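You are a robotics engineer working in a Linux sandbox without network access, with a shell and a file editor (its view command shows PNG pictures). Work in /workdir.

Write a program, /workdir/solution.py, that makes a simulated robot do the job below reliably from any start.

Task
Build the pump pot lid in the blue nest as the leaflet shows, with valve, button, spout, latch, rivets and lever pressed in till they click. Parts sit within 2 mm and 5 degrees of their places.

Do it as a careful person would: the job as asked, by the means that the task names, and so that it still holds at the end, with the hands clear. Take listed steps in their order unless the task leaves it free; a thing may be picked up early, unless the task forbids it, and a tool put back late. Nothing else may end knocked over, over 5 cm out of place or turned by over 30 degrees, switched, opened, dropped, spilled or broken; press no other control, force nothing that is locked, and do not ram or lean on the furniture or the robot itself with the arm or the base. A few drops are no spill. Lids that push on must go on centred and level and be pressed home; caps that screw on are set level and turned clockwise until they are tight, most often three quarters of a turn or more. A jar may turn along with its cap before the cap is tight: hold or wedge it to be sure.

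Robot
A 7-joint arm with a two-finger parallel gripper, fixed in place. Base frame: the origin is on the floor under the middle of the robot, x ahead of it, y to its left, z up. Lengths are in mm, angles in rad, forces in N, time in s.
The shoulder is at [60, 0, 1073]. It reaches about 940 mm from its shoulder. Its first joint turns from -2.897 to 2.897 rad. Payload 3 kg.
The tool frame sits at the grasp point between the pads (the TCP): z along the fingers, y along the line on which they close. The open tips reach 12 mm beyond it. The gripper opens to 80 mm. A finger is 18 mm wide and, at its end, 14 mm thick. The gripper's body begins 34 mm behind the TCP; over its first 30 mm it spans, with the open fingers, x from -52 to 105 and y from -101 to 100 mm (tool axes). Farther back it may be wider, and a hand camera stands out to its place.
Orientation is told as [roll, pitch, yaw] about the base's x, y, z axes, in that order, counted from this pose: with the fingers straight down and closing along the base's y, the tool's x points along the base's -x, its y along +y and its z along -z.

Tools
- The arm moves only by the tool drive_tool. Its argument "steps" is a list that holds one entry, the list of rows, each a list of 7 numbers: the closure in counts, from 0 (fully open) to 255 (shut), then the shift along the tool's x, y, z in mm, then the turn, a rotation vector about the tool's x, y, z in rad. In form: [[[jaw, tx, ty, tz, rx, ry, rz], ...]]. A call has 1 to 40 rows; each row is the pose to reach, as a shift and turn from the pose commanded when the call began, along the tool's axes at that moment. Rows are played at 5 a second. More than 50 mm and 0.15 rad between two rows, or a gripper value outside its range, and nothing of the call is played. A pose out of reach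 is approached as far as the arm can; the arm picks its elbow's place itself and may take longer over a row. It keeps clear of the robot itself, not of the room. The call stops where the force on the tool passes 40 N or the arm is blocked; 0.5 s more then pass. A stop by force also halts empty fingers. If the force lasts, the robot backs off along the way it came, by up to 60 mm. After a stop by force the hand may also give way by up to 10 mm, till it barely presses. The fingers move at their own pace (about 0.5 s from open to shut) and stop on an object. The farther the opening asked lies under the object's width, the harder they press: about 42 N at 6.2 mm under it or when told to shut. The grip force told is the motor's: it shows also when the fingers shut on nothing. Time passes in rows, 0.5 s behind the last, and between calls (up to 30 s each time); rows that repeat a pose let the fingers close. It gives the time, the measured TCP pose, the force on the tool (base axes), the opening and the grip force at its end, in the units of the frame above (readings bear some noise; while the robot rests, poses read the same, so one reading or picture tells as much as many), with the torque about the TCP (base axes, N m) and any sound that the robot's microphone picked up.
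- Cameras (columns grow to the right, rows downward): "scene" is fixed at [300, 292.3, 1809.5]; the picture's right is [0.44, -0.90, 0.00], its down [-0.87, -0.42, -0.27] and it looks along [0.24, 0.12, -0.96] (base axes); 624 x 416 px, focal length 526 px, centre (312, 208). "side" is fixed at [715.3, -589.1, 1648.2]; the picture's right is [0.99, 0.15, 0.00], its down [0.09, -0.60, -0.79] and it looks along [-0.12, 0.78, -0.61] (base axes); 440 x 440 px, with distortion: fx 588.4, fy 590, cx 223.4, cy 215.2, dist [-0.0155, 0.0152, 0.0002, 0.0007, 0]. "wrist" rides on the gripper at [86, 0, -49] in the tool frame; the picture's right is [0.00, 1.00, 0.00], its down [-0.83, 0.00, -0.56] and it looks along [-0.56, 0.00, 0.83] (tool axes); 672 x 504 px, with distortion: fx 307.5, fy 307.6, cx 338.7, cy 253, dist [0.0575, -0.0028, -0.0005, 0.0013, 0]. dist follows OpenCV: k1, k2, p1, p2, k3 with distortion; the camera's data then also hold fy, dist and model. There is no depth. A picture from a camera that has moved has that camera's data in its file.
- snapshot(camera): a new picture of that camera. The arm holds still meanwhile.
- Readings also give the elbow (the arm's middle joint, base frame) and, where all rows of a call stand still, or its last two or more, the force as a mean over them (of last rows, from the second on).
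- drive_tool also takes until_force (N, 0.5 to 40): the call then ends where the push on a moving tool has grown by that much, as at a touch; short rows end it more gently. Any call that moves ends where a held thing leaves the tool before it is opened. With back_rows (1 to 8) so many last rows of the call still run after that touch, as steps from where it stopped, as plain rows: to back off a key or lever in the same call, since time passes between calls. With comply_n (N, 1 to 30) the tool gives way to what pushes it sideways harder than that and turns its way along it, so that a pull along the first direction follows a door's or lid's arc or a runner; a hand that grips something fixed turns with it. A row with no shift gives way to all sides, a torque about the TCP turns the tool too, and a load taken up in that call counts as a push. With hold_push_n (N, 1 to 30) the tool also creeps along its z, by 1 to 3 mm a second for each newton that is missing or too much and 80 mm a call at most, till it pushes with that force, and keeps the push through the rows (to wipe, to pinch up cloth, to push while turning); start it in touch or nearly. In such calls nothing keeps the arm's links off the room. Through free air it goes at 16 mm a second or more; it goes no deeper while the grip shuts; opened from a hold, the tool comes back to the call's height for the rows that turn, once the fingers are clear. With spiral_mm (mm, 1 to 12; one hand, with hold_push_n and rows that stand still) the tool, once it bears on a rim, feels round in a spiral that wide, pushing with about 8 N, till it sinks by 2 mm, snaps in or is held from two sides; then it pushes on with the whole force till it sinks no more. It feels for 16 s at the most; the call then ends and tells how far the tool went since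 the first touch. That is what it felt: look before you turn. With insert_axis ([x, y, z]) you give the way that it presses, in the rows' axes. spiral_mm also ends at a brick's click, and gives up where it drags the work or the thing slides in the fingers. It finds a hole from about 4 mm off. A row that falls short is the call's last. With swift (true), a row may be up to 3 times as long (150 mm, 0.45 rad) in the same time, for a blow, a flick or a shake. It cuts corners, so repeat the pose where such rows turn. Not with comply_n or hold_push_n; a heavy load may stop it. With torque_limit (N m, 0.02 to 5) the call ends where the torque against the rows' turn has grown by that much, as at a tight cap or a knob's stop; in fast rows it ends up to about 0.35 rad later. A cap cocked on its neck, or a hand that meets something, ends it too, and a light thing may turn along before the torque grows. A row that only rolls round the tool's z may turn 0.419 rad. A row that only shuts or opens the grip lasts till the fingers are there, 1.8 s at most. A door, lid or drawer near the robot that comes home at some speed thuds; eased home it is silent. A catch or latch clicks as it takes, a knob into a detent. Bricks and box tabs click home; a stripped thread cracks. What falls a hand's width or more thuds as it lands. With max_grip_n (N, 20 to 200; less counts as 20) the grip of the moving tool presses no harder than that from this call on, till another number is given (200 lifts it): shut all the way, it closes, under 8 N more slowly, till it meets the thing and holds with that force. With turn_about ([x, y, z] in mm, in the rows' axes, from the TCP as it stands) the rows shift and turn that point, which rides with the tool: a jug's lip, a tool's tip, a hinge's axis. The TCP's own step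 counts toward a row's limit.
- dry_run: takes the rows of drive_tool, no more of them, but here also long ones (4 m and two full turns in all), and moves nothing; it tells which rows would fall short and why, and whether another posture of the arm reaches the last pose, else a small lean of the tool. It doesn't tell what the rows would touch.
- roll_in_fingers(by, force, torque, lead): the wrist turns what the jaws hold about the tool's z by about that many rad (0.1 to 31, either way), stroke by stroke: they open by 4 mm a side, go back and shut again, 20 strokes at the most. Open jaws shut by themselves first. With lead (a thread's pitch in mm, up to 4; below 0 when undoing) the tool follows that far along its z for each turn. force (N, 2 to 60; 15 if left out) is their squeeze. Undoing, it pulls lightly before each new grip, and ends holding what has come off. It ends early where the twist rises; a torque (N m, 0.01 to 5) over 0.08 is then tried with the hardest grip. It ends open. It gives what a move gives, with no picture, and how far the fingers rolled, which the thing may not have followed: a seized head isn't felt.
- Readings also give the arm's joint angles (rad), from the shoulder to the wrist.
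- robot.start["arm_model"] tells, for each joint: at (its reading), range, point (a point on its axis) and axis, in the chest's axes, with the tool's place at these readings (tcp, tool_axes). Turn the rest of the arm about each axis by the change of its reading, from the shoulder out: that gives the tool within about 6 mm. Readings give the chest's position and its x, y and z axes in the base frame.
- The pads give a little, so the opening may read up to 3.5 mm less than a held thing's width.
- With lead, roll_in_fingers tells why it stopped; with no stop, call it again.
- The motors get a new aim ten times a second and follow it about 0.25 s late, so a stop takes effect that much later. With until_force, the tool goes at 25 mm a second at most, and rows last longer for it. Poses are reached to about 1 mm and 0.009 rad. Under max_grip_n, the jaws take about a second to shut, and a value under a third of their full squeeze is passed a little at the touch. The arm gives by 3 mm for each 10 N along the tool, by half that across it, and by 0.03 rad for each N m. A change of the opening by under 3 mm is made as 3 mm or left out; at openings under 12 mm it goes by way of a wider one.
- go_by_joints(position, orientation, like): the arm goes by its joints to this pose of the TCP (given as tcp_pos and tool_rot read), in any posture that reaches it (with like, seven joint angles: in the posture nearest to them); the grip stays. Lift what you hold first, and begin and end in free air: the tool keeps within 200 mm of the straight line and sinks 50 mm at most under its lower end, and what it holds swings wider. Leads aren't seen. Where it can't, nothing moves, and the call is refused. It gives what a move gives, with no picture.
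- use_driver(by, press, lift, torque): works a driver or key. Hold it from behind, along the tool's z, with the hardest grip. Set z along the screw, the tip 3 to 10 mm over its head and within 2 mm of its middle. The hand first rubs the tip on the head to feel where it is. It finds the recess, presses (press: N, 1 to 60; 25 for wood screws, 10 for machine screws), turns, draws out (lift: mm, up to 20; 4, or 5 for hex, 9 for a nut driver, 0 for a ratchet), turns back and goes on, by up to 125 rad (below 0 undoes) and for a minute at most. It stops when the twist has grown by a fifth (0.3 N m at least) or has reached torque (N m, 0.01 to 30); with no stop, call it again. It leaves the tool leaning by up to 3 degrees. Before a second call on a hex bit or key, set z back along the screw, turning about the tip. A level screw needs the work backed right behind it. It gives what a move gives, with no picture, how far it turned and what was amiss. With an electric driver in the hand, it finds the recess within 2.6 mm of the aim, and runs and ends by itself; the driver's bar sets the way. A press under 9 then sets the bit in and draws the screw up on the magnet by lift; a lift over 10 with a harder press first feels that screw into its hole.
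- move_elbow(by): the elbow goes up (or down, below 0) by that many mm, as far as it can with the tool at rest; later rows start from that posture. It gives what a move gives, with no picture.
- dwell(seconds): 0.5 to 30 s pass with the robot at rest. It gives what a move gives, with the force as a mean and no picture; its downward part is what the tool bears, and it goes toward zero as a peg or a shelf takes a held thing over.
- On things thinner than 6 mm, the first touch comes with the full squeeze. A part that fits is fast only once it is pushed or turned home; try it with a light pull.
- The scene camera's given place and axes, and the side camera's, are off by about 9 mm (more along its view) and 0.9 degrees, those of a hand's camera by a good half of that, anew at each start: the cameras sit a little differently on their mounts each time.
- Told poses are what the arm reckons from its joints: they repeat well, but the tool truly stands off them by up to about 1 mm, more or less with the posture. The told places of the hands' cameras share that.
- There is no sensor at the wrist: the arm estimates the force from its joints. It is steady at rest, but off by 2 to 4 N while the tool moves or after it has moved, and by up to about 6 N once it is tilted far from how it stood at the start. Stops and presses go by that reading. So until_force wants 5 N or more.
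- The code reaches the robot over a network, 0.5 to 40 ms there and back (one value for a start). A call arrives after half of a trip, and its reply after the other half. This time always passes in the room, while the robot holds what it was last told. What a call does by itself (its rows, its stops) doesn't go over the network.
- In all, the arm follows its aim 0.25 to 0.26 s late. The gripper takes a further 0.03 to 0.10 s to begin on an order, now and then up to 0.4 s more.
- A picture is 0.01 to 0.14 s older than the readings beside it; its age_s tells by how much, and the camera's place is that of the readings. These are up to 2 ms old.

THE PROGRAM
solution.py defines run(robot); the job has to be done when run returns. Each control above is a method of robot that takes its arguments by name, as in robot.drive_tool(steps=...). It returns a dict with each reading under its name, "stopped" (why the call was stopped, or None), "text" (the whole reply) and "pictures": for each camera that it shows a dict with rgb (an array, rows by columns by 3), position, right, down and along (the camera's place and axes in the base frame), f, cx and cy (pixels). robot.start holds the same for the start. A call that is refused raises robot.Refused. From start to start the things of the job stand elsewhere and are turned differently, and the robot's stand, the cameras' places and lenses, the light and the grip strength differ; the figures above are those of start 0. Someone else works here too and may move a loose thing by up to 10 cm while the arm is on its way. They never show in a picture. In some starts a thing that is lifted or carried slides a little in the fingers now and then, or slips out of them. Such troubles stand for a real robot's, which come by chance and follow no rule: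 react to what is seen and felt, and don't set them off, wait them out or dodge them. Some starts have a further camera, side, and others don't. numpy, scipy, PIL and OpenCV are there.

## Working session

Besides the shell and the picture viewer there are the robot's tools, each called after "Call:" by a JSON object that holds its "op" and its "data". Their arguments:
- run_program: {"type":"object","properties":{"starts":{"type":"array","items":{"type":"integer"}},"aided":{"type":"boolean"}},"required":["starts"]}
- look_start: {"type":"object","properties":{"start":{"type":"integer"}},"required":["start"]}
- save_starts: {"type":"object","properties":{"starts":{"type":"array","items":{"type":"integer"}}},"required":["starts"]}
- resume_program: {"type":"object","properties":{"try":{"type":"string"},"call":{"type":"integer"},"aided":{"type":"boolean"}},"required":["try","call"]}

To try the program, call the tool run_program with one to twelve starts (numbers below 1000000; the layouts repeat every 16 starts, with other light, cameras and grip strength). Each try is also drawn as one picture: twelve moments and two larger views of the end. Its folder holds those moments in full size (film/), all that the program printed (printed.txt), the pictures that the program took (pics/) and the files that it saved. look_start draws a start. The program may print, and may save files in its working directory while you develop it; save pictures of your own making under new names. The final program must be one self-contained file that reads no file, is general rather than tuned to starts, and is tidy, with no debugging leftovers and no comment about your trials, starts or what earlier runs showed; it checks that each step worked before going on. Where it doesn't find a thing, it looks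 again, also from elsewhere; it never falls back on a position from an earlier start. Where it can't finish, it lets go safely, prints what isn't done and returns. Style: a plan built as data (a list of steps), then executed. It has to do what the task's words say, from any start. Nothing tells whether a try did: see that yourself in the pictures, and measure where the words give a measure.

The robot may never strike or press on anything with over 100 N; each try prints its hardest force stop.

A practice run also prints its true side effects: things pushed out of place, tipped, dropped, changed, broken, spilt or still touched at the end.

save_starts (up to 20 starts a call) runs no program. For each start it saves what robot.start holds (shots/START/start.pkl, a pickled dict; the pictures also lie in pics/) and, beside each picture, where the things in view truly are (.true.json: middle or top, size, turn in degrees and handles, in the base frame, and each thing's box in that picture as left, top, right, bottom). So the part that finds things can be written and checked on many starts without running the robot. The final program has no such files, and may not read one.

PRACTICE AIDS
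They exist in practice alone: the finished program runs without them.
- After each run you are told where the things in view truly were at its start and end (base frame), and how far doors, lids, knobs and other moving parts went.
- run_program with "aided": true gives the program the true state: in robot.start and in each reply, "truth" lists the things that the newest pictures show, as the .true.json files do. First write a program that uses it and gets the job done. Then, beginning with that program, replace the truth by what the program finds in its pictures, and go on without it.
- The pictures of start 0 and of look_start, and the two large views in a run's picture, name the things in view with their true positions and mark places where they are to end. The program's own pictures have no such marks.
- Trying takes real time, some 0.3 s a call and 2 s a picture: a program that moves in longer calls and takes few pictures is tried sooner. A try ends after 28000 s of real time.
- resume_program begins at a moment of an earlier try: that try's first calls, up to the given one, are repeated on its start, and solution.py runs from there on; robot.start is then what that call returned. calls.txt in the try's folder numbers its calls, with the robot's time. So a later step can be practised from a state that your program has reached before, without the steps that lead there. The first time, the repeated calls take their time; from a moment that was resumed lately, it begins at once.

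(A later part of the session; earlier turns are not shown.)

```bash
cd /workdir/dev; cat p40_parts.py p50_arm.py
```

```text
# ---------------------------------------------------------------------------
# The jig, the rack and the parts. Each part's z points up once it is built in,
# and its -y toward the spout.
# ---------------------------------------------------------------------------

PLATE_TOP, NEST_TOP, RACK_TOP, BORE = 8.0, 26.0, 30.2, 22.6
LABEL_MIDDLE, LABEL_REACH = (0, -91, PLATE_TOP), (28, 8)
RIVET_PLACES = [polar(42, math.radians(degrees))[:2] for degrees in (60, 180, 300)]
RACK_HOLES = [(-77, -22), (-37, -22), (3, -22)]


class Part:
    """A shape with its colours and the ways in which it rests on a flat top.

    rests are turns of the part; the first is the way in which it usually lies. slumps are ways in which it
    may also end after a fall, propped on its peg.
    peg is its length below its origin, of which proud stays out of the rack; holes are x, y and yaw there.
    lying stands in for it in pictures while it is on its side; echoes are shifts along z under which it looks alike.
    """
    lying, echoes = None, (0.0,)

    def __init__(self, name, shape, paint, rests=(np.eye(4),), slumps=(), round_=False, peg=0.0, proud=0.0, holes=()):
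        self.name, self.shape, self.paint, self.round, self.peg, self.proud = name, shape, paint, round_, peg, proud
        self.sockets = [level(x, y, RACK_TOP + proud, yaw) for x, y, yaw in holes]
        self.skin = shape.skin(3.0)
        self.middle = (self.skin.min(0) + self.skin.max(0)) / 2
        self.radius = float(np.linalg.norm(self.skin - self.middle, axis=1).max())
        top = self.skin[self.skin[:, 2] > self.skin[:, 2].max() - 0.3]
        self.crown = (top.min(0) + top.max(0)) / 2
        self.rests = [self.laid(rest) for rest in rests]
        self.slumps = [self.laid(slump) for slump in slumps]

    def laid(self, turned):
        """The part turned so, with its middle over the origin and its lowest point on the level of the origin."""
        middle = apply(turned, self.middle)
        return shift(-middle[0], -middle[1], -apply(turned, self.skin)[:, 2].min()) @ turned

    def crust(self):
        return self.shape.crust()

    def as_seen(self, where):
        return self.lying if self.lying and abs(where[2, 2]) < 0.5 else self

    def angle_between(self, a, b):
        if self.round:
            return math.acos(np.clip(a[:3, 2] @ b[:3, 2], -1, 1))
        return norm(rotvec(a @ inverse(b)))

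    def lies_flat(self, where):
        ups = np.array([rest[2, :3] for rest in self.rests + self.slumps]) - where[2, :3]
        return np.linalg.norm(ups[:, 2 * self.round:], axis=1).min() < 0.08

    def resting_poses(self, place):
        """All the ways to rest with its middle over this place of a top."""
        count = 36 if self.radius < 40 else 60
        return [level(*place, yaw) @ rest for rest in self.rests + self.slumps
                for yaw in ([0.0] if self.round and abs(rest[2, 2]) > 0.9 else angles(count))]


UPRIGHT, UPSIDE_DOWN = np.eye(4), turn(X * math.pi)
ON_FRONT, ON_BACK = turn(X * math.pi / 2), turn(X * -math.pi / 2)
ON_RIGHT, ON_LEFT = turn(Y * math.pi / 2), turn(Y * -math.pi / 2)


def make_jig():
    shape = Shape().box(-62, 62, -98, 58, 0, PLATE_TOP).frame(-61.7, 61.7, -97.8, 57.6, PLATE_TOP)
    shape.tube(46, PLATE_TOP, NEST_TOP - 0.7, bore=BORE).ring(46, NEST_TOP - 0.7).ring(46, PLATE_TOP + 0.05)
    shape.flank(46, 9, 25).ring(BORE, PLATE_TOP + 0.05)
    for x in (-17, 17):
        shape.tube(4.5, PLATE_TOP, 47, (x, -68)).flank(4.45, 12, 42, (x, -68), 10)
    plate = np.array([(x, y, PLATE_TOP) for x in (-54, -40, 40, 54) for y in (-80, -60, 44)])
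    return Part("jig", shape, [("blue", circle_points(34, NEST_TOP)), ("pale", plate)])


def make_rack():
    shape = Shape().box(-99, 99, -42, 42, 0, RACK_TOP).box(-102, 102, -45, 45, 0, 4)
    shape.frame(-98.9, 98.9, -41.9, 41.9, RACK_TOP).frame(6.35, 27.65, 17, 23, RACK_TOP, 1)
    for at, radius in [(hole, 3.45) for hole in RACK_HOLES] + [((71, -12), 4.95), ((71, 4), 3.45)]:
        shape.ring(radius, RACK_TOP, at, 1, 20)
    top = np.array([(x, y, RACK_TOP) for x in (-57, -15, 45, 88) for y in (-33, -5, 33)])
    return Part("rack", shape, [("grey", top)])


def make_housing():
    shape = Shape().tube(51.7, 14, 58, bore=49.3).tube(51.7, 14, 18).tube(22, 0, 14).tube(11.7, 18, 28, bore=4.5)
    shape.ring(51.4, 58).ring(49.3, 58, sign=1).flank(51.8, 22, 55)
    shape.ring(11.6, 28.05, sign=-1).ring(30.1, 23.7, count=40)
    for at in RIVET_PLACES:
        shape.tube(7, 18, 58, at, bore=4.2).ring(7, 58.05, at, -1, 24).ring(3.35, 57, at, 1, 14)
    shape.box(-12, 12, -91, -51, 22, 38).outline([(-12, -55), (-12, -90.9), (12, -90.9), (12, -55)], 38.05, count=16)
    shape.ring(4.8, 38.05, (0, -81), 1, 20).ring(3.35, 38.05, (0, -65), 1, 16)
    shape.line((-12, -91, 22), (-12, -55, 22), count=8).line((12, -91, 22), (12, -55, 22), count=8)
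    shape.outline([(12.8, 53), (12.8, 63.5), (-12.8, 63.5), (-12.8, 53)], 48.05, count=10)
    shape.box(-12.8, 12.8, 51, 63.5, 22, 48).frame(-10.5, 10.5, 55.3, 61.6, 48.05, 1, 7)
    body = np.vstack([circle_points(46, 45), circle_points(25, 25, 8), line_points((0, -58, 30), (0, -86, 30), 8)])
    return Part("housing", shape, [("dark", body)])


def make_cover():
    shape = Shape().tube(55, 0, 7.5, bore=52.3).tube(55, 7.5, 9.6, bore=26.2).tube(29.4, 9.6, 28.4, bore=26.2)
    shape.ring(55, 9.5).ring(55, 0.7).ring(29.4, 28.3).ring(26.2, 28.3)
    shape.flank(29.4, 12, 27, count=8).ring(26.2, 8.7, sign=1)
    for at in RIVET_PLACES:
        shape.ring(3.3, 10.1, at, 1, 20)
    shape.frame(38.85, 45.15, -3.15, 3.15, 10.1, 1, 6)
    shape.outline([(0, -50.2), (5.6, -37), (-5.6, -37), (0, -50.2)], 10.1, -1, 12)
    arrow = np.array([(x, y, 10.1) for x, y in ((0, -39), (0, -41), (0, -43), (-1.5, -39.5), (1.5, -39.5))])
    return Part("cover", shape, [("blue", circle_points(49, 10, 14)), ("pale", arrow)])


def make_valve():
    shape = Shape().tube(9, 0, 11.2).tube(7.5, 11.2, 12.7).tube(4.5, -10, 0)
    shape.ring(9, 0.05).ring(9, 11.2).ring(7.5, 12.7).ring(2.1, 12.7, sign=1, count=10)
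    shape.flank(9, 0, 11).flank(4.5, -9, 0).ring(3.7, -10)
    return Part("valve", shape, [("green", circle_points(5, 6, 8))], [ON_RIGHT, UPSIDE_DOWN],
                [turn(Y * 1.15), UPRIGHT], round_=True, peg=10, holes=[(-77.2, 18.2, 0)])


def make_coil():
    """The upper arcs of a lying spring's turns; for the way in which it has rolled, a shift along it makes up."""
    shape, pitch = Shape(see_through=True).tube(16.4, 0, 32, bore=16.2), 7.7
    arcs = [np.array([polar(-15.3, angle) + Z * (16 + pitch * (count + angle / math.tau))
                      for angle in np.linspace(-1, 1, 17)]) for count in (-1, 0, 1)]
    for arc in arcs:
        shape.wire(1.0, arc)
    coil = Part("coil", shape, [("wire", np.vstack([arc[2:-2] for arc in arcs]))])
    coil.echoes = (0.0, -pitch, pitch)
    return coil


def make_spring():
    shape = Shape(see_through=True).tube(16.4, 0, 32, bore=16.2).tube(15.9, 3.5, 28, bore=14.7)
    for z in (1.2, 30.8):
        shape.wire(0.95, [polar(15.25, angle) + Z * z for angle in np.linspace(0, math.tau, 49)])
    ends = np.vstack([circle_points(15.3, 30.8, 24), circle_points(15.3, 1.2, 8)])
    spring = Part("spring", shape, [("wire", ends)], [UPRIGHT, ON_RIGHT], round_=True)
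    spring.lying = make_coil()
    return spring


def make_bellows():
    shape = Shape().tube(28, 0, 39.2).ring(28, 39).ring(28, 1.2).flank(28, 3, 37).ring(12.3, 39.6, sign=1)
    return Part("bellows", shape, [("pale", np.vstack([circle_points(21, 38), circle_points(24, 10, 8)]))],
                [UPRIGHT, ON_RIGHT], round_=True)


def make_button():
    shape = Shape().tube(25, 0, 18.6).tube(18, 18.6, 21.7).tube(11.5, -7, 0)
    shape.ring(25.1, 18.6).ring(25.1, 0.3).flank(25.1, 1, 18, count=8).ring(17.8, 21.8)
    shape.ring(11.5, -7).flank(11.5, -7, 0)
    return Part("button", shape, [("grey", circle_points(21.5, 19))], [UPRIGHT, ON_RIGHT, UPSIDE_DOWN], round_=True)


def make_spout():
    shape = Shape().box(-10.6, 10.6, 0, 23, 1, 11).box(-10, 10, 0, 23.6, 1, 11).box(-10, 10, 0, 23, 0.4, 11.6)
    shape.box(-2, 2, -8.6, 0, 1, 11).box(-2, 2, -8, 0, 0.4, 11.6)
    half = [(10, 23)] + [(2 + 8 * math.cos(angle), -8 * math.sin(angle)) for angle in np.linspace(0, math.pi / 2, 5)]
    rim = half + [(-x, y) for x, y in half[::-1]] + half[:1]
    for (a, b), z in itertools.product(zip(rim, rim[1:]), (1, 11)):
        shape.rod(0.6, (*a, z), (*b, z), int(math.dist(a, b) / 2.5))
    for side in (-1, 1):
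        shape.tube(8.6, 1, 11, (2 * side, 0)).tube(8, 0.4, 11.6, (2 * side, 0))
        shape.flank(8.6, 1, 11, (2 * side, 0), 4).flank(0.6, 1, 11, (10 * side, 23), 4)
    for radius, length, at in ((4.55, 24.8, (0, 0)), (3.05, 10.8, (0, 16))):
        shape.tube(radius, 1.5 - length, 0, at).tube(radius - 1.3, -length, 1.5 - length, at)
        shape.flank(radius, 1.5 - length, -1, at)
        shape.ring(radius - 1.3, -length, at).ring(radius, 1.5 - length, at, count=12)
    pins = np.vstack([line_points((0, 0, -8), (0, 0, -22)), line_points((0, 16, -5), (0, 16, -9), 3)])
    return Part("spout", shape, [("pale", pins)], [ON_LEFT, ON_RIGHT, UPSIDE_DOWN, ON_BACK],
                [turn(Y * 1.33), turn(Y * -1.33), turn(X * -1.23)], peg=24.8, holes=[(71, -12, 0)])


def make_latch():
    shape = Shape().block(-9.8, 9.8, -2.5, 2.5, -26.8, 1.2).pillow(2.6, -12, 12, -2.5, 11.4, 0, 13.2)
    blade = [line_points((x, 0, -24), (x, 0, -3), 4) for x in (-6, 6)]
    body = np.vstack([*blade, line_points((-8, 4, 6), (8, 4, 6), 4)])
    return Part("latch", shape, [("red", body)], [ON_FRONT, turn(X * -1.27), ON_RIGHT, ON_LEFT, UPSIDE_DOWN],
                [UPRIGHT], peg=26.8, proud=10.3, holes=[(17, 20, 0), (17, 20, math.pi)])


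def make_rivet():
    shape = Shape().tube(6.5, 0, 8.4).tube(5.15, 8.4, 10.1).tube(3, -12.5, 0).tube(1.6, -14.1, -12.5)
    shape.flank(6.5, 0, 8.4, count=8).ring(6.5, 0, count=24).ring(5.15, 10.1, count=24).ring(6.5, 8.4, count=12)
    shape.flank(3, -12.5, 0, count=10).ring(1.6, -14.1, count=10)
    body = np.vstack([line_points((0, 0, -11), (0, 0, -3), 4), circle_points(3, 5, 5)])
    return Part("rivet", shape, [("pale", body)], [ON_RIGHT, UPSIDE_DOWN], [UPRIGHT], round_=True,
                peg=14.1, holes=[(*hole, 0) for hole in RACK_HOLES])


def make_lever():
    shape = Shape().tube(7.5, 0, 12.4).tube(6.1, 12.4, 13.9).ring(7.5, 0.05).ring(7.5, 12.4).ring(6.1, 13.9)
    shape.flank(7.5, 0, 12.4).block(-4, 4, -22.2, -6.5, 0.8, 10.2).block(-2.9, 2.9, -2.9, 2.9, -9, 0, 3)
    body = np.vstack([circle_points(4, 7, 6), line_points((0, -9, 6), (0, -19, 6), 4)])
    return Part("lever", shape, [("yellow", body)], [ON_RIGHT @ turn(Z * 0.16), ON_LEFT @ turn(Z * -0.16), UPSIDE_DOWN],
                [turn(X * 0.47), UPRIGHT], peg=9, holes=[(-33.1, 24.2, k * math.pi / 2) for k in range(4)])


JIG, RACK = make_jig(), make_rack()
HOUSING, VALVE, SPRING, BELLOWS, BUTTON = make_housing(), make_valve(), make_spring(), make_bellows(), make_button()
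SPOUT, LATCH, COVER, RIVET, LEVER = make_spout(), make_latch(), make_cover(), make_rivet(), make_lever()


# ---------------------------------------------------------------------------
# The arm
# ---------------------------------------------------------------------------

FINGERS_DOWN = np.diag([-1.0, 1.0, -1.0, 1.0])
FULL_OPENING = 80.0
TIP = 12.0
GIVE = 0.4


LOG = []  #dbg
KNOWN = ("t", "tcp_pos", "tool_rot", "wrist_force", "wrist_torque", "gripper_width", "gripper_force", "joint angles", "elbow", "joints allow a turn about the tool's z of", "chest position", "chest axes", "mean force", "stops so far")  #dbg
class Trouble(Exception):
    """A step did not go as it should."""


def tool_pose(place, yaw, lean=0.0):
    """Fingers down at this yaw; a lean above 0 lifts the side of the camera."""
    return level(*place, yaw) @ turn(Y * lean) @ FINGERS_DOWN


@functools.cache
def finger_shape(opening):
    shape = Shape(blur=0.7)
    for half, inner, outer, z0, z1 in ((9, 0, 14, -6, TIP), (9.5, 7, 21, -14, -6), (10.5, 12, 27, -24, -14),
                                       (10.5, 2, 27, -38, -24)):
        for side in (-1, 1):
            shape.box(-half, half, *sorted((side * (opening / 2 + inner), side * (opening / 2 + outer))), z0, z1)
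    return shape


@functools.cache
def finger_points(opening):
    """Points on the fingers: close together at the tips, wider apart behind them."""
    shape = finger_shape(opening)
    return np.vstack(list(shape.skins(3.6))[:2] + list(shape.skins(7.0))[2:])


def make_hand_body():
    shape = Shape().box(-22, 22, -101, 101, -50, -35).box(-32, 32, -102, 102, -100, -50)
    shape.box(-52, -22, -24, 24, -85, -44).box(74, 97, -22, 22, -76, -44).box(32, 105, -22, 22, -90, -62)
    return shape.tube(46, -165, -100).box(30, 85, -75, 75, -160, -108).tube(62, -280, -165)


HAND_BODY = make_hand_body().skin(8.0)


Posture = collections.namedtuple("Posture", "margin joints wrist")


class Kinematics:
    """The arm's joints, to foresee whether a pose is in easy reach and where the wrist then is."""

    def __init__(self, start):
        model = start["arm_model"]
        chest = pose(np.array(start["chest axes"], float).T, start["chest position"])
        self.home = np.array(model["at"])
        self.low, self.high = np.array(model["range"]).T
        self.points = apply(chest, model["point"])
        self.axes = unit(np.array(model["axis"]) @ chest[:3, :3].T)
        self.tool = chest @ pose(Rotation.from_matrix(np.array(model["tool_axes"]).T).as_matrix(), model["tcp"])
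        self.shoulder = self.points[0]
        self.twists = np.zeros((len(self.home), 4, 4))
        self.twists[:, :3, :3] = np.cross(np.eye(3), self.axes[:, None])
        self.twists[:, :3, 3] = np.cross(self.points, self.axes)

    def forward(self, joints):
        """The tool's pose, and a point on each joint's axis and its direction."""
        turns = (joints - self.home)[:, None, None]
        links = np.eye(4) + np.sin(turns) * self.twists + (1 - np.cos(turns)) * (self.twists @ self.twists)
        chain = np.array(list(itertools.accumulate(links, np.matmul)))
        points, axes = (np.einsum("kij,kj->ki", chain[:, :3, :3], vectors) for vectors in (self.points, self.axes))
        return chain[-1] @ self.tool, points + chain[:, :3, 3], axes

    def split(self, tool):
        """The tool's swing away from straight down, and its yaw within the turn that the wrist allows."""
        swing = align(-Z, tool[:3, 2])
        yaw = bearing(-(swing[:3, :3].T @ tool[:3, 0]))
        middle = bearing(tool[:3, 3] - self.shoulder) + math.pi / 4
        return rotvec(swing), middle + wrap(yaw - middle)

    def solve(self, tool, joints):
        """The posture next to these joint angles that reaches the pose without a swing of the elbow.

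        Its margin (rad) tells how far it is from a joint's end or a dead point; wrist holds points inside the wrist.
        """
        joints, free = np.array(joints, float), [0, 1, 3, 4, 5, 6]
        for _ in range(25):
            reached, points, axes = self.forward(joints)
            swing = cv2.Rodrigues(tool[:3, :3] @ reached[:3, :3].T)[0][:, 0]
            error = np.r_[(tool[:3, 3] - reached[:3, 3]) / 300, swing]
            slopes = np.c_[np.cross(axes, reached[:3, 3] - points) / 300, axes].T
            if norm(error) < 0.003:
                middle = (self.low + self.high) / 2
                joints = middle + wrap(joints - middle)
                elbow_bend, agility = joints[3] - 0.55, 3 * (np.linalg.svd(slopes, compute_uv=False)[-1] - 0.07)
                wrist = points[5] + np.array([75 * axes[5], -75 * axes[5], 100 * unit(points[3] - points[5])])
                return Posture(min(*(joints - self.low), *(self.high - joints), elbow_bend, agility), joints, wrist)
            step = np.linalg.solve(slopes[:, free].T @ slopes[:, free] + 0.002 * np.eye(6), slopes[:, free].T @ error)
            joints[free] += step * min(1.0, 0.5 / norm(step))
        return Posture(-np.inf, joints, tool[None, :3, 3])

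    def steer(self, joints, place):
        """These joint angles, with those of the shoulder and the elbow changed to bring the tool to the place."""
        joints, free = np.array(joints), [0, 1, 3]
        for _ in range(6):
            reached, points, axes = self.forward(joints)
            slopes = np.cross(axes, reached[:3, 3] - points)[free]
            joints[free] += np.linalg.solve(slopes @ slopes.T + 900 * np.eye(3), slopes @ (place - reached[:3, 3]))
        return joints

    def posture(self, tool):
        """The easiest posture for the pose with the elbow up; the wrist can be bent either way."""
        heading = bearing(tool[:3, 3] - self.shoulder)
        usual = self.solve(tool, [heading, 0.4, 0.0, 2.0, 0.0, 0.8, heading - self.split(tool)[1]])
        if not -1 < usual.margin < 0.3 or usual.joints[5] > 0.6:
            return usual
        flipped = self.solve(tool, usual.joints + (0, 0, 0, 0, math.pi, -2 * usual.joints[5], math.pi))
        return max(usual, flipped, key=lambda posture: posture.margin)


class Arm:
    """Moves the tool. at is where it is, aim where it was told to be; short moves are reckoned from the aim."""

    def __init__(self, robot):
        self.robot = robot
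        self.model = Kinematics(robot.start)
        self.jaw = self.counts(robot.start["gripper_width"])
        self.bias = np.zeros(6)
        self.clicks, self.pops, self.emptied = 0, 0, False
        self._read(robot.start)
        self.aim = self.at

    @staticmethod
    def counts(opening):
        return float(np.clip(round(255 * (1 - opening / FULL_OPENING)), 0, 255))

    def _read(self, reply):
        self.told = pose(Rotation.from_euler("xyz", reply["tool_rot"]).as_matrix(), reply["tcp_pos"]) @ FINGERS_DOWN
        self.force, self.joints = np.array(reply["wrist_force"], float), np.array(reply["joint angles"], float)
        self.opening = float(reply["gripper_width"])
        self.stopped = bool(reply["stopped"]) or "out of reach" in reply["text"] or "leant" in reply["text"]
        self.knocked = "passed its limit" in reply["text"] or "blocked" in reply["text"]
        heard = " ".join(line for line in reply["text"].splitlines() if line.startswith("heard"))
        self.clicks += heard.count("snap") + heard.count("click")
        self.pops += heard.count("pop")
        self.emptied |= "left the tool" in reply["text"]
        self.reply = reply  #dbg
        LOG.append((reply["t"], np.round(self.at[:3, 3], 1), reply["wrist_force"], self.opening, np.round(reply["joint angles"], 2).tolist(), [l.replace("the force on the tool changed by as much as was asked; the commanded pose now lies on the row's line, as far along as the tool got", "touch").split("; the commanded")[0] for l in reply["text"].splitlines() if l.split(":")[0] not in KNOWN]))  #dbg

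    @property
    def at(self):
        return nudge(self.told, self.bias)

    @property
    def yaw(self):
        return self.model.split(self.at)[1]

    def learn(self, tool):
        """Takes over the tool's pose from the hand's camera, which tells it more finely."""
        self.bias, self.aim = difference(tool, self.told), tool

    def play(self, poses, **options):
        local = [inverse(self.aim) @ goal for goal in poses]
        rows = [[self.jaw, *map(float, step[:3, 3]), *map(float, rotvec(step))] for step in local]
        self._read(self.robot.drive_tool(steps=[rows], **options))
        far = norm(local[-1][:3, 3]) + 300 * norm(rotvec(local[-1])) > 70
        self.aim = self.at if far or self.stopped or "spiral_mm" in options else poses[-1]

    def between(self, a, b, step=45.0, angle=0.13):
        """Poses on the straight way from a to b, the wrist turning the way that its range allows."""
        (swing_a, yaw_a), (swing_b, yaw_b) = self.model.split(a), self.model.split(b)
        turned = math.hypot(yaw_b - yaw_a, norm(swing_b - swing_a)) * 1.1
        count = int(max(1, math.ceil(norm(b[:3, 3] - a[:3, 3]) / step), math.ceil(turned / angle)))
        return [shift(a[:3, 3] + share * (b[:3, 3] - a[:3, 3])) @ turn(swing_a + share * (swing_b - swing_a))
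                @ tool_pose((0, 0, 0), yaw_a + share * (yaw_b - yaw_a)) for share in np.arange(1, count + 1) / count]

    def move(self, goal, step=45.0, opening=None, **options):
        """Goes straight to the goal; True unless it was stopped or fell short."""
        if opening is not None:
            self.jaw = self.counts(opening)
        while True:
            poses = self.between(self.aim, goal, step)
            count = 40 if norm(rotvec(inverse(self.aim) @ poses[0])) < 0.06 else 20
            self.play(poses[:count], **options)
            if self.stopped or len(poses) <= count:
                return not self.stopped

    def rise(self, height, **options):
        return self.move(raised(self.aim, height), **options)

    def rest(self):
        self.play([self.aim])

    def legs_through(self, stops, like):
        """For each leg from stop to stop, joint angles close together; no legs where the straight way must do.

        Of the stops in between only the places count, while the wrist passes on to a posture like the given one.
        """
        first, last = self.model.solve(stops[0], self.joints), self.model.solve(stops[-1], like)
        change = last.joints - first.joints
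        if first.margin < -1 or last.margin < 0.03 or len(stops) == 2 and np.abs(change).max() < 0.3:
            return []
        shares = (1 - np.cos(np.linspace(0, math.pi, len(stops)))) / 2
        joints = [self.model.steer(first.joints + share * change, stop[:3, 3]) for share, stop in zip(shares, stops)]
        return [np.linspace(a, b, 2 + int(np.abs(b - a).max() / 0.02)) for a, b in zip(joints, joints[1:])]

    def sweep(self, way, goal):
        """Goes by the joints along this way to the goal, in pieces short enough to keep to it and to be accepted."""
        pieces = max(1, math.ceil(np.abs(way[-1] - way[0])[:6].max() / 1.2))
        reached, *stops = np.linspace(way[0], way[-1], pieces + 1)
        while stops:
            tool = (goal if len(stops) == 1 else self.model.forward(stops[0])[0]) @ FINGERS_DOWN
            euler = Rotation.from_matrix(tool[:3, :3]).as_euler("xyz")
            try:
                self._read(self.robot.go_by_joints(position=tool[:3, 3].tolist(), orientation=euler.tolist(),
                                                   like=stops[0].tolist()))
            except self.robot.Refused:
                if np.abs(stops[0] - reached).max() < 0.5:
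                    raise
                stops.insert(0, (reached + stops[0]) / 2)
                continue
            reached, self.aim = stops.pop(0), self.at
            if self.stopped:
                return False
        return True

    def press(self, forces):
        """Pushes straight down with each of the forces in turn until something clicks; then eases off."""
        clicks, aim, start, idle = self.clicks, self.aim, self.at[:3, 3], self.force[2]
        for force in forces:
            drift = (self.at[:3, 3] - start) * (1, 1, 0)
            deeper = np.clip(GIVE * (force + idle - self.force[2]), 1.0, 8.0)
            if not self.move(shift(-np.clip(drift, -1.5, 1.5) - deeper * Z) @ self.aim, step=3.0):
                return
            (self.clicks > clicks or force == forces[-1]) and say("   pushing", aim[2, 3] - self.aim[2, 3], self.at[:3, 3] - start, self.force, LOG[-1][-1])  #dbg
            if self.clicks > clicks:
                break
        self.move(raised(aim, self.at[2, 3] - aim[2, 3]))

    def feel_in(self, radius):
        """Presses lightly downward and feels round for the hole."""
        self.play([self.aim] * 2, hold_push_n=8, spiral_mm=radius, insert_axis=[float(-k) for k in self.at[2, :3]])

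    def set_jaws(self, opening, **options):
        self.jaw = self.counts(opening)
        self.play([self.aim], **options)
```

```bash
cd /workdir/dev; cat p60_bench.py
```

```text
# ---------------------------------------------------------------------------
# What is known of the bench, and finding things on it
# ---------------------------------------------------------------------------

WORK_AREA = ((-620, 620), (-280, 360))
CELL = 2.5
REACH = 900
NEST_ROOM = 160
LEAFLET_FOOT = 180
OUTLYING = 450
TALL = 300
SEARCH_ORDER = (COVER, HOUSING, BELLOWS, BUTTON, LATCH, LEVER, VALVE, SPRING, SPOUT, RIVET)
SURE, CLEAR, PLAIN, LIKELY = 0.68, 0.58, 0.48, 0.4
ASKEW = (3, 3, 3, 0.15, 0.15, 0.15)
BOLD = ("red", "yellow", "green")


class Thing:
    """A part at a place, with the pictures that show it there."""

    def __init__(self, part, where, views=(), score=1.0):
        self.part, self.pose, self.views, self.score = part, where, list(views), score

    @property
    def middle(self):
        return apply(self.pose, self.part.middle)

    @property
    def skin(self):
        return apply(self.pose, self.part.skin)

    def distance(self, points):
        return self.part.shape.distance(apply(inverse(self.pose), points))

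    def gap_to(self, other):
        return float(other.distance(self.skin).min())


def disc(radius):
    return cv2.getStructuringElement(cv2.MORPH_ELLIPSE, (2 * int(radius / CELL) + 1,) * 2)


def depth_in(mask):
    """How far each cell is from the nearest one outside the mask."""
    return cv2.distanceTransform(mask.astype(np.uint8), cv2.DIST_L2, 5) * CELL


def peaks(image, apart, least, count):
    image, found = image.copy(), []
    while len(found) < count and image.max() > least:
        row, column = np.unravel_index(image.argmax(), image.shape)
        found.append((row, column))
        cv2.circle(image, (int(column), int(row)), int(apart), 0.0, -1)
    return found


@functools.cache
def ways_in_nest(part):
    """Poses in the jig's frame, but for a turn about the bore, in which the part could stay wedged in the nest."""
    heights = np.linspace(-1, 1, 40 if part.round else 600)
    ups = np.array([polar(math.sqrt(1 - z * z), 0 if part.round else 2.4 * k) + Z * z for k, z in enumerate(heights)])
    offsets = np.array(list(itertools.product(np.arange(-12, 12.1, 1.5), repeat=2)))
    centre, poses, lifts = part.crust.mean(0), [], []
    for up in ups:
        turned = align(up, Z) @ shift(-centre)
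        x, y, z = apply(turned, part.skin[::5]).T
        lift = (np.where(np.hypot(x + offsets[:, :1], y + offsets[:, 1:]) > BORE + 0.6, NEST_TOP, PLATE_TOP) - z).max(1)
        poses.append(shift(*offsets[lift < lift.min() + 0.1].mean(0), lift.min()) @ turned)
        lifts.append(lift.min())
    lowest_near = np.where(ups @ ups.T > 0.976, lifts, np.inf).min(1)
    return list(itertools.compress(poses, lifts < lowest_near + 0.5))


class Bench:
    """The fixtures (jig and rack) and the parts, in the base frame.

    The maps tell for each cell: area, whether parts are sought there; room, how far the bare bench goes on round it;
    inland, how far off the bench's edge is; foreign, how high a thing that is no part of the job may be.
    mirages are sights that a closer look didn't bear out; mishaps are poses of the tool at which something failed.
    due holds the seat of the part that is being built in.
    """

    def __init__(self, jig, shoulder):
        self.jig, self.rack = Thing(JIG, jig), None
        self.fixtures, self.parts = [self.jig], []
        self.mirages, self.mishaps, self.due = [], [], {}
        self.shoulder = shoulder
        xs, ys = np.meshgrid(*(np.arange(low, high, CELL) for low, high in WORK_AREA))
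        self.flat = np.stack([xs, ys, 0 * xs], -1)
        self.lay_grid()
        self.area = self.distance < REACH
        self.room, self.inland = np.zeros((2, *xs.shape), np.float32)
        self.foreign = np.clip(1.5 * (ys - LEAFLET_FOOT), 55, TALL).astype(np.float32)

    def lay_grid(self):
        self.top = self.jig.pose[2, 3]
        self.grid = apply(self.jig.pose, self.flat)
        self.distance = np.linalg.norm((self.grid - self.shoulder)[..., :2], axis=-1)

    @property
    def things(self):
        return self.fixtures + self.parts

    def solids(self, *but):
        return [(thing.part.shape, thing.pose) for thing in self.things if thing not in but]

    def height(self, points):
        """The height of the bench, the jig or the rack under each point."""
        tops = [(thing.part.shape.height(apply(inverse(thing.pose), points)), thing) for thing in self.fixtures]
        return np.max([np.where(top > 0, top + thing.pose[2, 3], self.top) for top, thing in tops], 0)

    def cells(self, points):
        local = apply(inverse(self.jig.pose), points)
        return tuple(np.clip((local[..., axis] - WORK_AREA[axis][0]) / CELL, 0, size - 1).astype(int)
                     for axis, size in zip((1, 0), self.area.shape))

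    def footprint(self, thing, margin):
        hull = cv2.convexHull(np.array(self.cells(thing.skin)[::-1], np.int32).T)
        return cv2.dilate(cv2.fillConvexPoly(np.zeros(self.area.shape, np.uint8), hull, 1), disc(margin))

    def plan_of(self, views, colour, lift, others):
        """For each view, how much of this colour it shows over each cell, and how well it sees the cell."""
        surface = self.grid + Z * np.asarray(lift)[..., None]
        shares, weights = [], []
        for view in views:
            pixels = view.project(surface)
            steepness = (unit(view.eye - surface)[..., 2]).astype(np.float32)
            shares.append(view.sample(pixels, colour_share(view.rgb, colour)))
            weights.append(view.sample(pixels, view.uncovered(others)) * view.within(pixels, 2) * steepness ** 3)
        return np.array(shares), np.array(weights)

    def bare_cells(self, views):
        """The cells of the jig's own bench that hold nothing but things of the job."""
        shares, weights = self.plan_of(views, "bench", 0.0, self.solids())
        bare = cv2.medianBlur(((shares > 0.5) & (weights > 0.05)).any(0).astype(np.uint8), 5)
        unseen = (weights < 0.05).all(0)
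        for thing in self.things:
            bare |= self.footprint(thing, 8) | self.footprint(thing, 90) & unseen
        _, labels = cv2.connectedComponents(cv2.morphologyEx(bare, cv2.MORPH_OPEN, disc(5)))
        joined = labels == labels[self.cells(self.jig.middle)]
        return cv2.morphologyEx(joined.astype(np.uint8), cv2.MORPH_CLOSE, disc(5))

    def chart(self, views):
        """Draws the maps of the bench from these views."""
        bare = self.bare_cells(views)
        depth = depth_in(np.pad(bare, 40) == 0)[40:-40, 40:-40]
        wide = cv2.dilate(cv2.erode(bare, disc(25), borderValue=0), disc(25))
        beyond = depth_in(depth < 70) < 80
        whole = cv2.fillConvexPoly(0 * bare, cv2.convexHull(cv2.findNonZero(wide)), 1)
        self.area = ~beyond & (whole > 0) & (self.distance < REACH)
        self.room, self.inland = (depth_in(np.pad(mask, 1))[1:-1, 1:-1] for mask in (bare, whole))
        behind_open_bench = np.maximum.accumulate(cv2.dilate((self.room > 75).astype(np.uint8), disc(60)))
        in_a_bay = np.maximum.accumulate(wide) & np.maximum.accumulate(wide[::-1])[::-1]
        at_the_ends = (self.flat[..., 1] < LEAFLET_FOOT) & (np.abs(self.flat[..., 0]) > OUTLYING)
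        upright = np.maximum(depth - 15, 0) * at_the_ends
        taken = behind_open_bench | in_a_bay
        taken = (taken | cv2.dilate(taken & (upright > 3), disc(100))) & (bare == 0)
        self.foreign = np.minimum(15 + 1.6 * depth + 10 * upright, TALL) * taken
        self.foreign[:, [0, -1]] = TALL

    def beware(self, place):
        """Takes all that isn't bare bench round this place to be tall."""
        self.foreign[(self.room == 0) & (np.linalg.norm((self.grid - place)[..., :2], axis=-1) < 200)] = TALL

    def good_views(self, views, part, place, others, count):
        """The views that show this place best."""
        ring = place + np.vstack([circle_points(0.5 * part.radius, 0, 6), np.zeros(3)])
        merits = [view.open_to(ring, view.in_the_way(others, place, part.radius)).mean() ** 3
                  * unit(view.eye - place)[2] / norm(view.eye - place) for view in views]
        return [views[k] for k in np.argsort(merits)[::-1][:count] if merits[k] > 1e-4]

    def gap(self, part, where):
        """How far the part is off the nearest top; below 0 if it is sunk into one, an upright peg aside."""
        skin = apply(where, part.skin)
        gaps = np.min([skin[:, 2] - self.top, *(thing.distance(skin) for thing in self.fixtures)], 0)
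        if part.peg and where[2, 2] > 0.75 and apply(where, -Z * part.peg)[2] > self.top + 3:
            gaps = np.where(part.skin[:, 2] < -part.proud, np.maximum(gaps, 0.0), gaps)
        return float(gaps.min())

    def support(self, part, where):
        """1 if the part touches a top, down to a half if it floats or is sunk in."""
        return 1 - 0.5 * ramp(abs(self.gap(part, where)), 2.0, 5.0)

    def credit(self, part, place):
        """1, or less where a sight of the part has proved false before or the letters on the jig could feign one."""
        doubts = sum(other.part is part and norm(other.middle - place) < 15 for other in self.mirages)
        on_label = np.abs(apply(inverse(self.jig.pose), place) - LABEL_MIDDLE)[:2] < LABEL_REACH
        return 0.85 ** min(doubts + 1.5 * on_label.all(), 2)

    def settle(self, views, part, guess, others):
        """The guess fitted to the views: resting flat if that suits them, else leaning."""
        def judged(where, factor):
            score = factor * agreement(views, part, where, others) * self.support(part, where)
            score *= ramp(in_sight(views, part, where, others), 0.2, 0.45)
            if score > 0.3 and apply(where, part.skin)[:, 2].min() < self.top + 3 and self.gap(part, where) > -2:
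                score *= ramp(bench_around(views, part, where, others), 0.0, 0.45)
            return Thing(part, where, views, score * self.credit(part, apply(where, part.middle)))

        flat = judged(fit(views, part, guess, (5, 5, 0.4, 0.01, 0.01, 0.2), others, (4, 3, 2)), 1.0)
        on_fixture = (self.height(apply(guess, part.skin)) > self.top + 5).any()
        doubtful = part.peg and flat.score < 0.78 and all(norm(view.eye - flat.middle) < 230 for view in views)
        if len(views) < 2 or not (on_fixture or doubtful) or flat.score < 0.25:
            return flat
        leaning = judged(fit(views, part, guess, (5, 5, 5, 0.3, 0.3, 0.3), others, (6, 4, 3, 2, 2)), 0.94)
        return max(flat, leaning, key=lambda thing: thing.score)

    def polish(self, thing):
        """Fits the thing anew from all round its pose, as edges side by side can be mistaken for each other."""
        part, views, others = thing.part, thing.views, self.solids(thing)

        def merit(where):
            outline = outline_match(views, part, where, others) if part.paint[0][0] in BOLD else 1.0
            return edge_match(views, part, where, others) * outline ** 2 * self.support(part, where)

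        if self.in_rack(thing) or part.lies_flat(thing.pose):
            guesses = [shift(offset) @ thing.pose for offset in (0 * Z, *circle_points(1.6, 0, 4))]
            thing.pose, _ = best_fit(views, part, guesses, (2, 2, 0.15, 0.003, 0.003, 0.1), others)
        else:
            guesses = [nudge(thing.pose, np.r_[Z * lift, polar(lean, yaw)])
                       for lift in (-3, 0, 3, 5) for lean in (0.12, 0.25) for yaw in angles(8)]
            fits = [fit(views, part, guess, ASKEW, others, (4, 3, 2, 2)) for guess in guesses]
            thing.pose = max(thing.pose, *fits, key=merit)

    def examine_wedged(self, views, part, guesses, others):
        """The best of these many ways in which the part could be stuck, fitted freely."""
        def best(poses, count):
            return sorted(poses, key=lambda where: -edge_match(views, part, where, others))[:count]

        fits = [fit(views, part, guess, ASKEW, others, (5,)) for guess in best(guesses, min(80, len(guesses) // 4))]
        return max((self.settle(views, part, where, others) for where in best(fits, 2 + len(fits) // 12)),
                   key=lambda thing: thing.score)

    def examine_nest(self, views, part, others):
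        """The best way in which the part could be wedged in the nest's bore."""
        views = self.good_views(views, part, apply(self.jig.pose, Z * NEST_TOP), others, 3)
        guesses = [self.jig.pose @ turn(Z * yaw) @ way for way in ways_in_nest(part) for yaw in angles(30)]
        return self.examine_wedged(views, part, guesses, others)

    def examine(self, views, part, place, radius, others):
        """The best way in which the part could lie, stand, lean or stick in a hole near this place."""
        floor = np.r_[place[:2], self.height(place)]
        views = self.good_views(views, part, floor + Z * apply(part.rests[0], part.middle)[2], others, 3)
        holes = [hole for hole in self.holes(part) if norm((hole[:3, 3] - place)[:2]) < 25]
        heights = np.arange(0, max(part.peg - part.proud - 2, 1), 4.5)
        guesses = [raised(hole, height) for hole in holes for height in heights]
        matches = match(views[0], part, part.resting_poses(floor), radius, others, 4) if views else []
        guesses += [guess @ shift(Z * echo) for merit, guess in matches if merit > max(0.1, 0.7 * matches[0][0])
                    for echo in part.as_seen(guess).echoes]
        found = [self.settle(views, part, guess, others) for guess in guesses]
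        if holes and part.peg and len(views) > 1 and 0.15 < max(thing.score for thing in found) < SURE:
            jammed = [raised(hole, -part.proud) @ turn(polar(lean, yaw)) @ shift(0, 0, part.peg - 1.2 / lean)
                      for hole in holes for lean in (0.2, 0.35, 0.5, 0.65) for yaw in angles(12)]
            found.append(self.examine_wedged(views, part, jammed, others))
        return max(found, key=lambda thing: thing.score, default=None)

    def likely_places(self, views, part):
        """Places over the bare bench that show the part's colour; a bold colour counts on the fixtures too."""
        colour = part.paint[0][0]
        bold = colour in BOLD
        others = self.solids(*self.fixtures) if bold else self.solids()
        lift = apply(part.rests[0], part.middle)[2] + (self.height(self.grid) - self.top if bold else 0.0)
        shares, weights = self.plan_of(views, colour, lift, others)
        amount = ((shares * weights).sum(0) / (weights.sum(0) + 0.05) * self.area).astype(np.float32)
        size = part.radius / CELL
        blobs = cv2.GaussianBlur(amount, (0, 0), 0.5 * size) - 0.8 * cv2.GaussianBlur(amount, (0, 0), 1.2 * size)
        return [self.grid[cell] for cell in peaks(blobs * self.area, 1.2 * size, 0.012, 12)]

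    def fixture_places(self, views, part):
        """Places on the jig and the rack with edges that they don't have of their own."""
        relief = self.height(self.grid) - self.top
        surface = self.grid + Z * (relief + 4)[..., None]
        busy, seen = np.zeros((2, *self.area.shape), np.float32)
        for view in views:
            mask = view.uncovered(self.solids(*self.fixtures))
            for thing in self.fixtures:
                for pixel in view.project(apply(thing.pose, thing.part.shape.contour(
                        apply(inverse(thing.pose), view.eye))[:, :3])):
                    cv2.circle(mask, (int(pixel[0]), int(pixel[1])), 4, 0.0, -1)
            pixels = view.project(surface)
            weight = view.sample(pixels, mask) * view.within(pixels) * unit(view.eye - surface)[..., 2] ** 4
            busy += weight * view.sample(pixels, edge_maps(view.tone).max(0))
            seen += weight
        near = cv2.dilate((relief > 5).astype(np.uint8), disc(4))
        busy = cv2.GaussianBlur(busy / (seen + 0.3) * near, (0, 0), 0.35 * part.radius / CELL)
        return [self.grid[cell] for cell in peaks(busy * near, part.radius / CELL, 0.02, 24)]

    def sockets(self, part):
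        return [self.rack.pose @ socket for socket in part.sockets if self.rack]

    def holes(self, part):
        return self.sockets(part) + self.due.get(part, [])

    def hole_places(self, _, part):
        return [hole[:3, 3] for hole in self.holes(part)]

    def in_rack(self, thing):
        offsets = [norm((socket - thing.pose)[:3, 3]) for socket in self.sockets(thing.part)]
        return tilt(thing.pose) < 0.3 and min(offsets, default=np.inf) < 4.5

    def from_nest(self, thing):
        return norm((thing.middle - self.jig.pose[:3, 3])[:2])

    def overlaps(self, thing):
        """Whether a known part takes up some of this thing's room, or is the very thing."""
        gaps = [other.distance(thing.skin) for other in self.things if other in self.parts or other.part is thing.part]
        return any((gap < -1.5).mean() > 0.05 or (gap < 1.2).mean() > 0.3 for gap in gaps)

    def is_gone(self, views, thing):
        """Whether the views have a good sight of the thing's place and don't show it there."""
        part, others = thing.part, self.solids(thing)
        views = [view for view in views if norm(view.eye - thing.middle) < 320
                 and len(view.visible(part.shape, thing.pose, view.in_the_way(others, thing.middle, part.radius))) > 30]
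        if not views:
            return False
        seen = fit(views, part, thing.pose, (1, 1, 0.4, 0.01, 0.01, 0.03), others)
        return agreement(views, part, seen, others) < 0.25

    def sightings(self, views, part):
        """What the views may show of this part, in the likeliest places first."""
        others, in_nest = self.solids(), False
        pale = part.paint[0][0] not in BOLD and part.radius < 40
        for places_of in (self.likely_places, self.hole_places, self.fixture_places)[:3 if pale else 1]:
            for place in places_of(views, part):
                in_nest |= norm((place - self.jig.pose[:3, 3])[:2]) < BORE and self.height(place) < self.top + NEST_TOP
                yield self.examine(views, part, place, 0.5 * part.radius + 5, others)
        if in_nest and part.radius < 30:
            yield self.examine_nest(views, part, others)

    def find(self, views, part):
        """The sights of this part that no known thing accounts for, the likeliest first; outlying ones count less."""
        found = []
        for thing in filter(None, self.sightings(views, part)):
            thing.score *= 1 - 0.3 * ramp(self.from_nest(thing), OUTLYING - 20, OUTLYING + 50)
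            if thing.score > LIKELY and not self.overlaps(thing):
                found.append(thing)
                if thing.score >= SURE:
                    break
        found.sort(key=lambda thing: -thing.score)
        return [thing for k, thing in enumerate(found)
                if all(norm(thing.middle - other.middle) > 20 for other in found[:k])]
```

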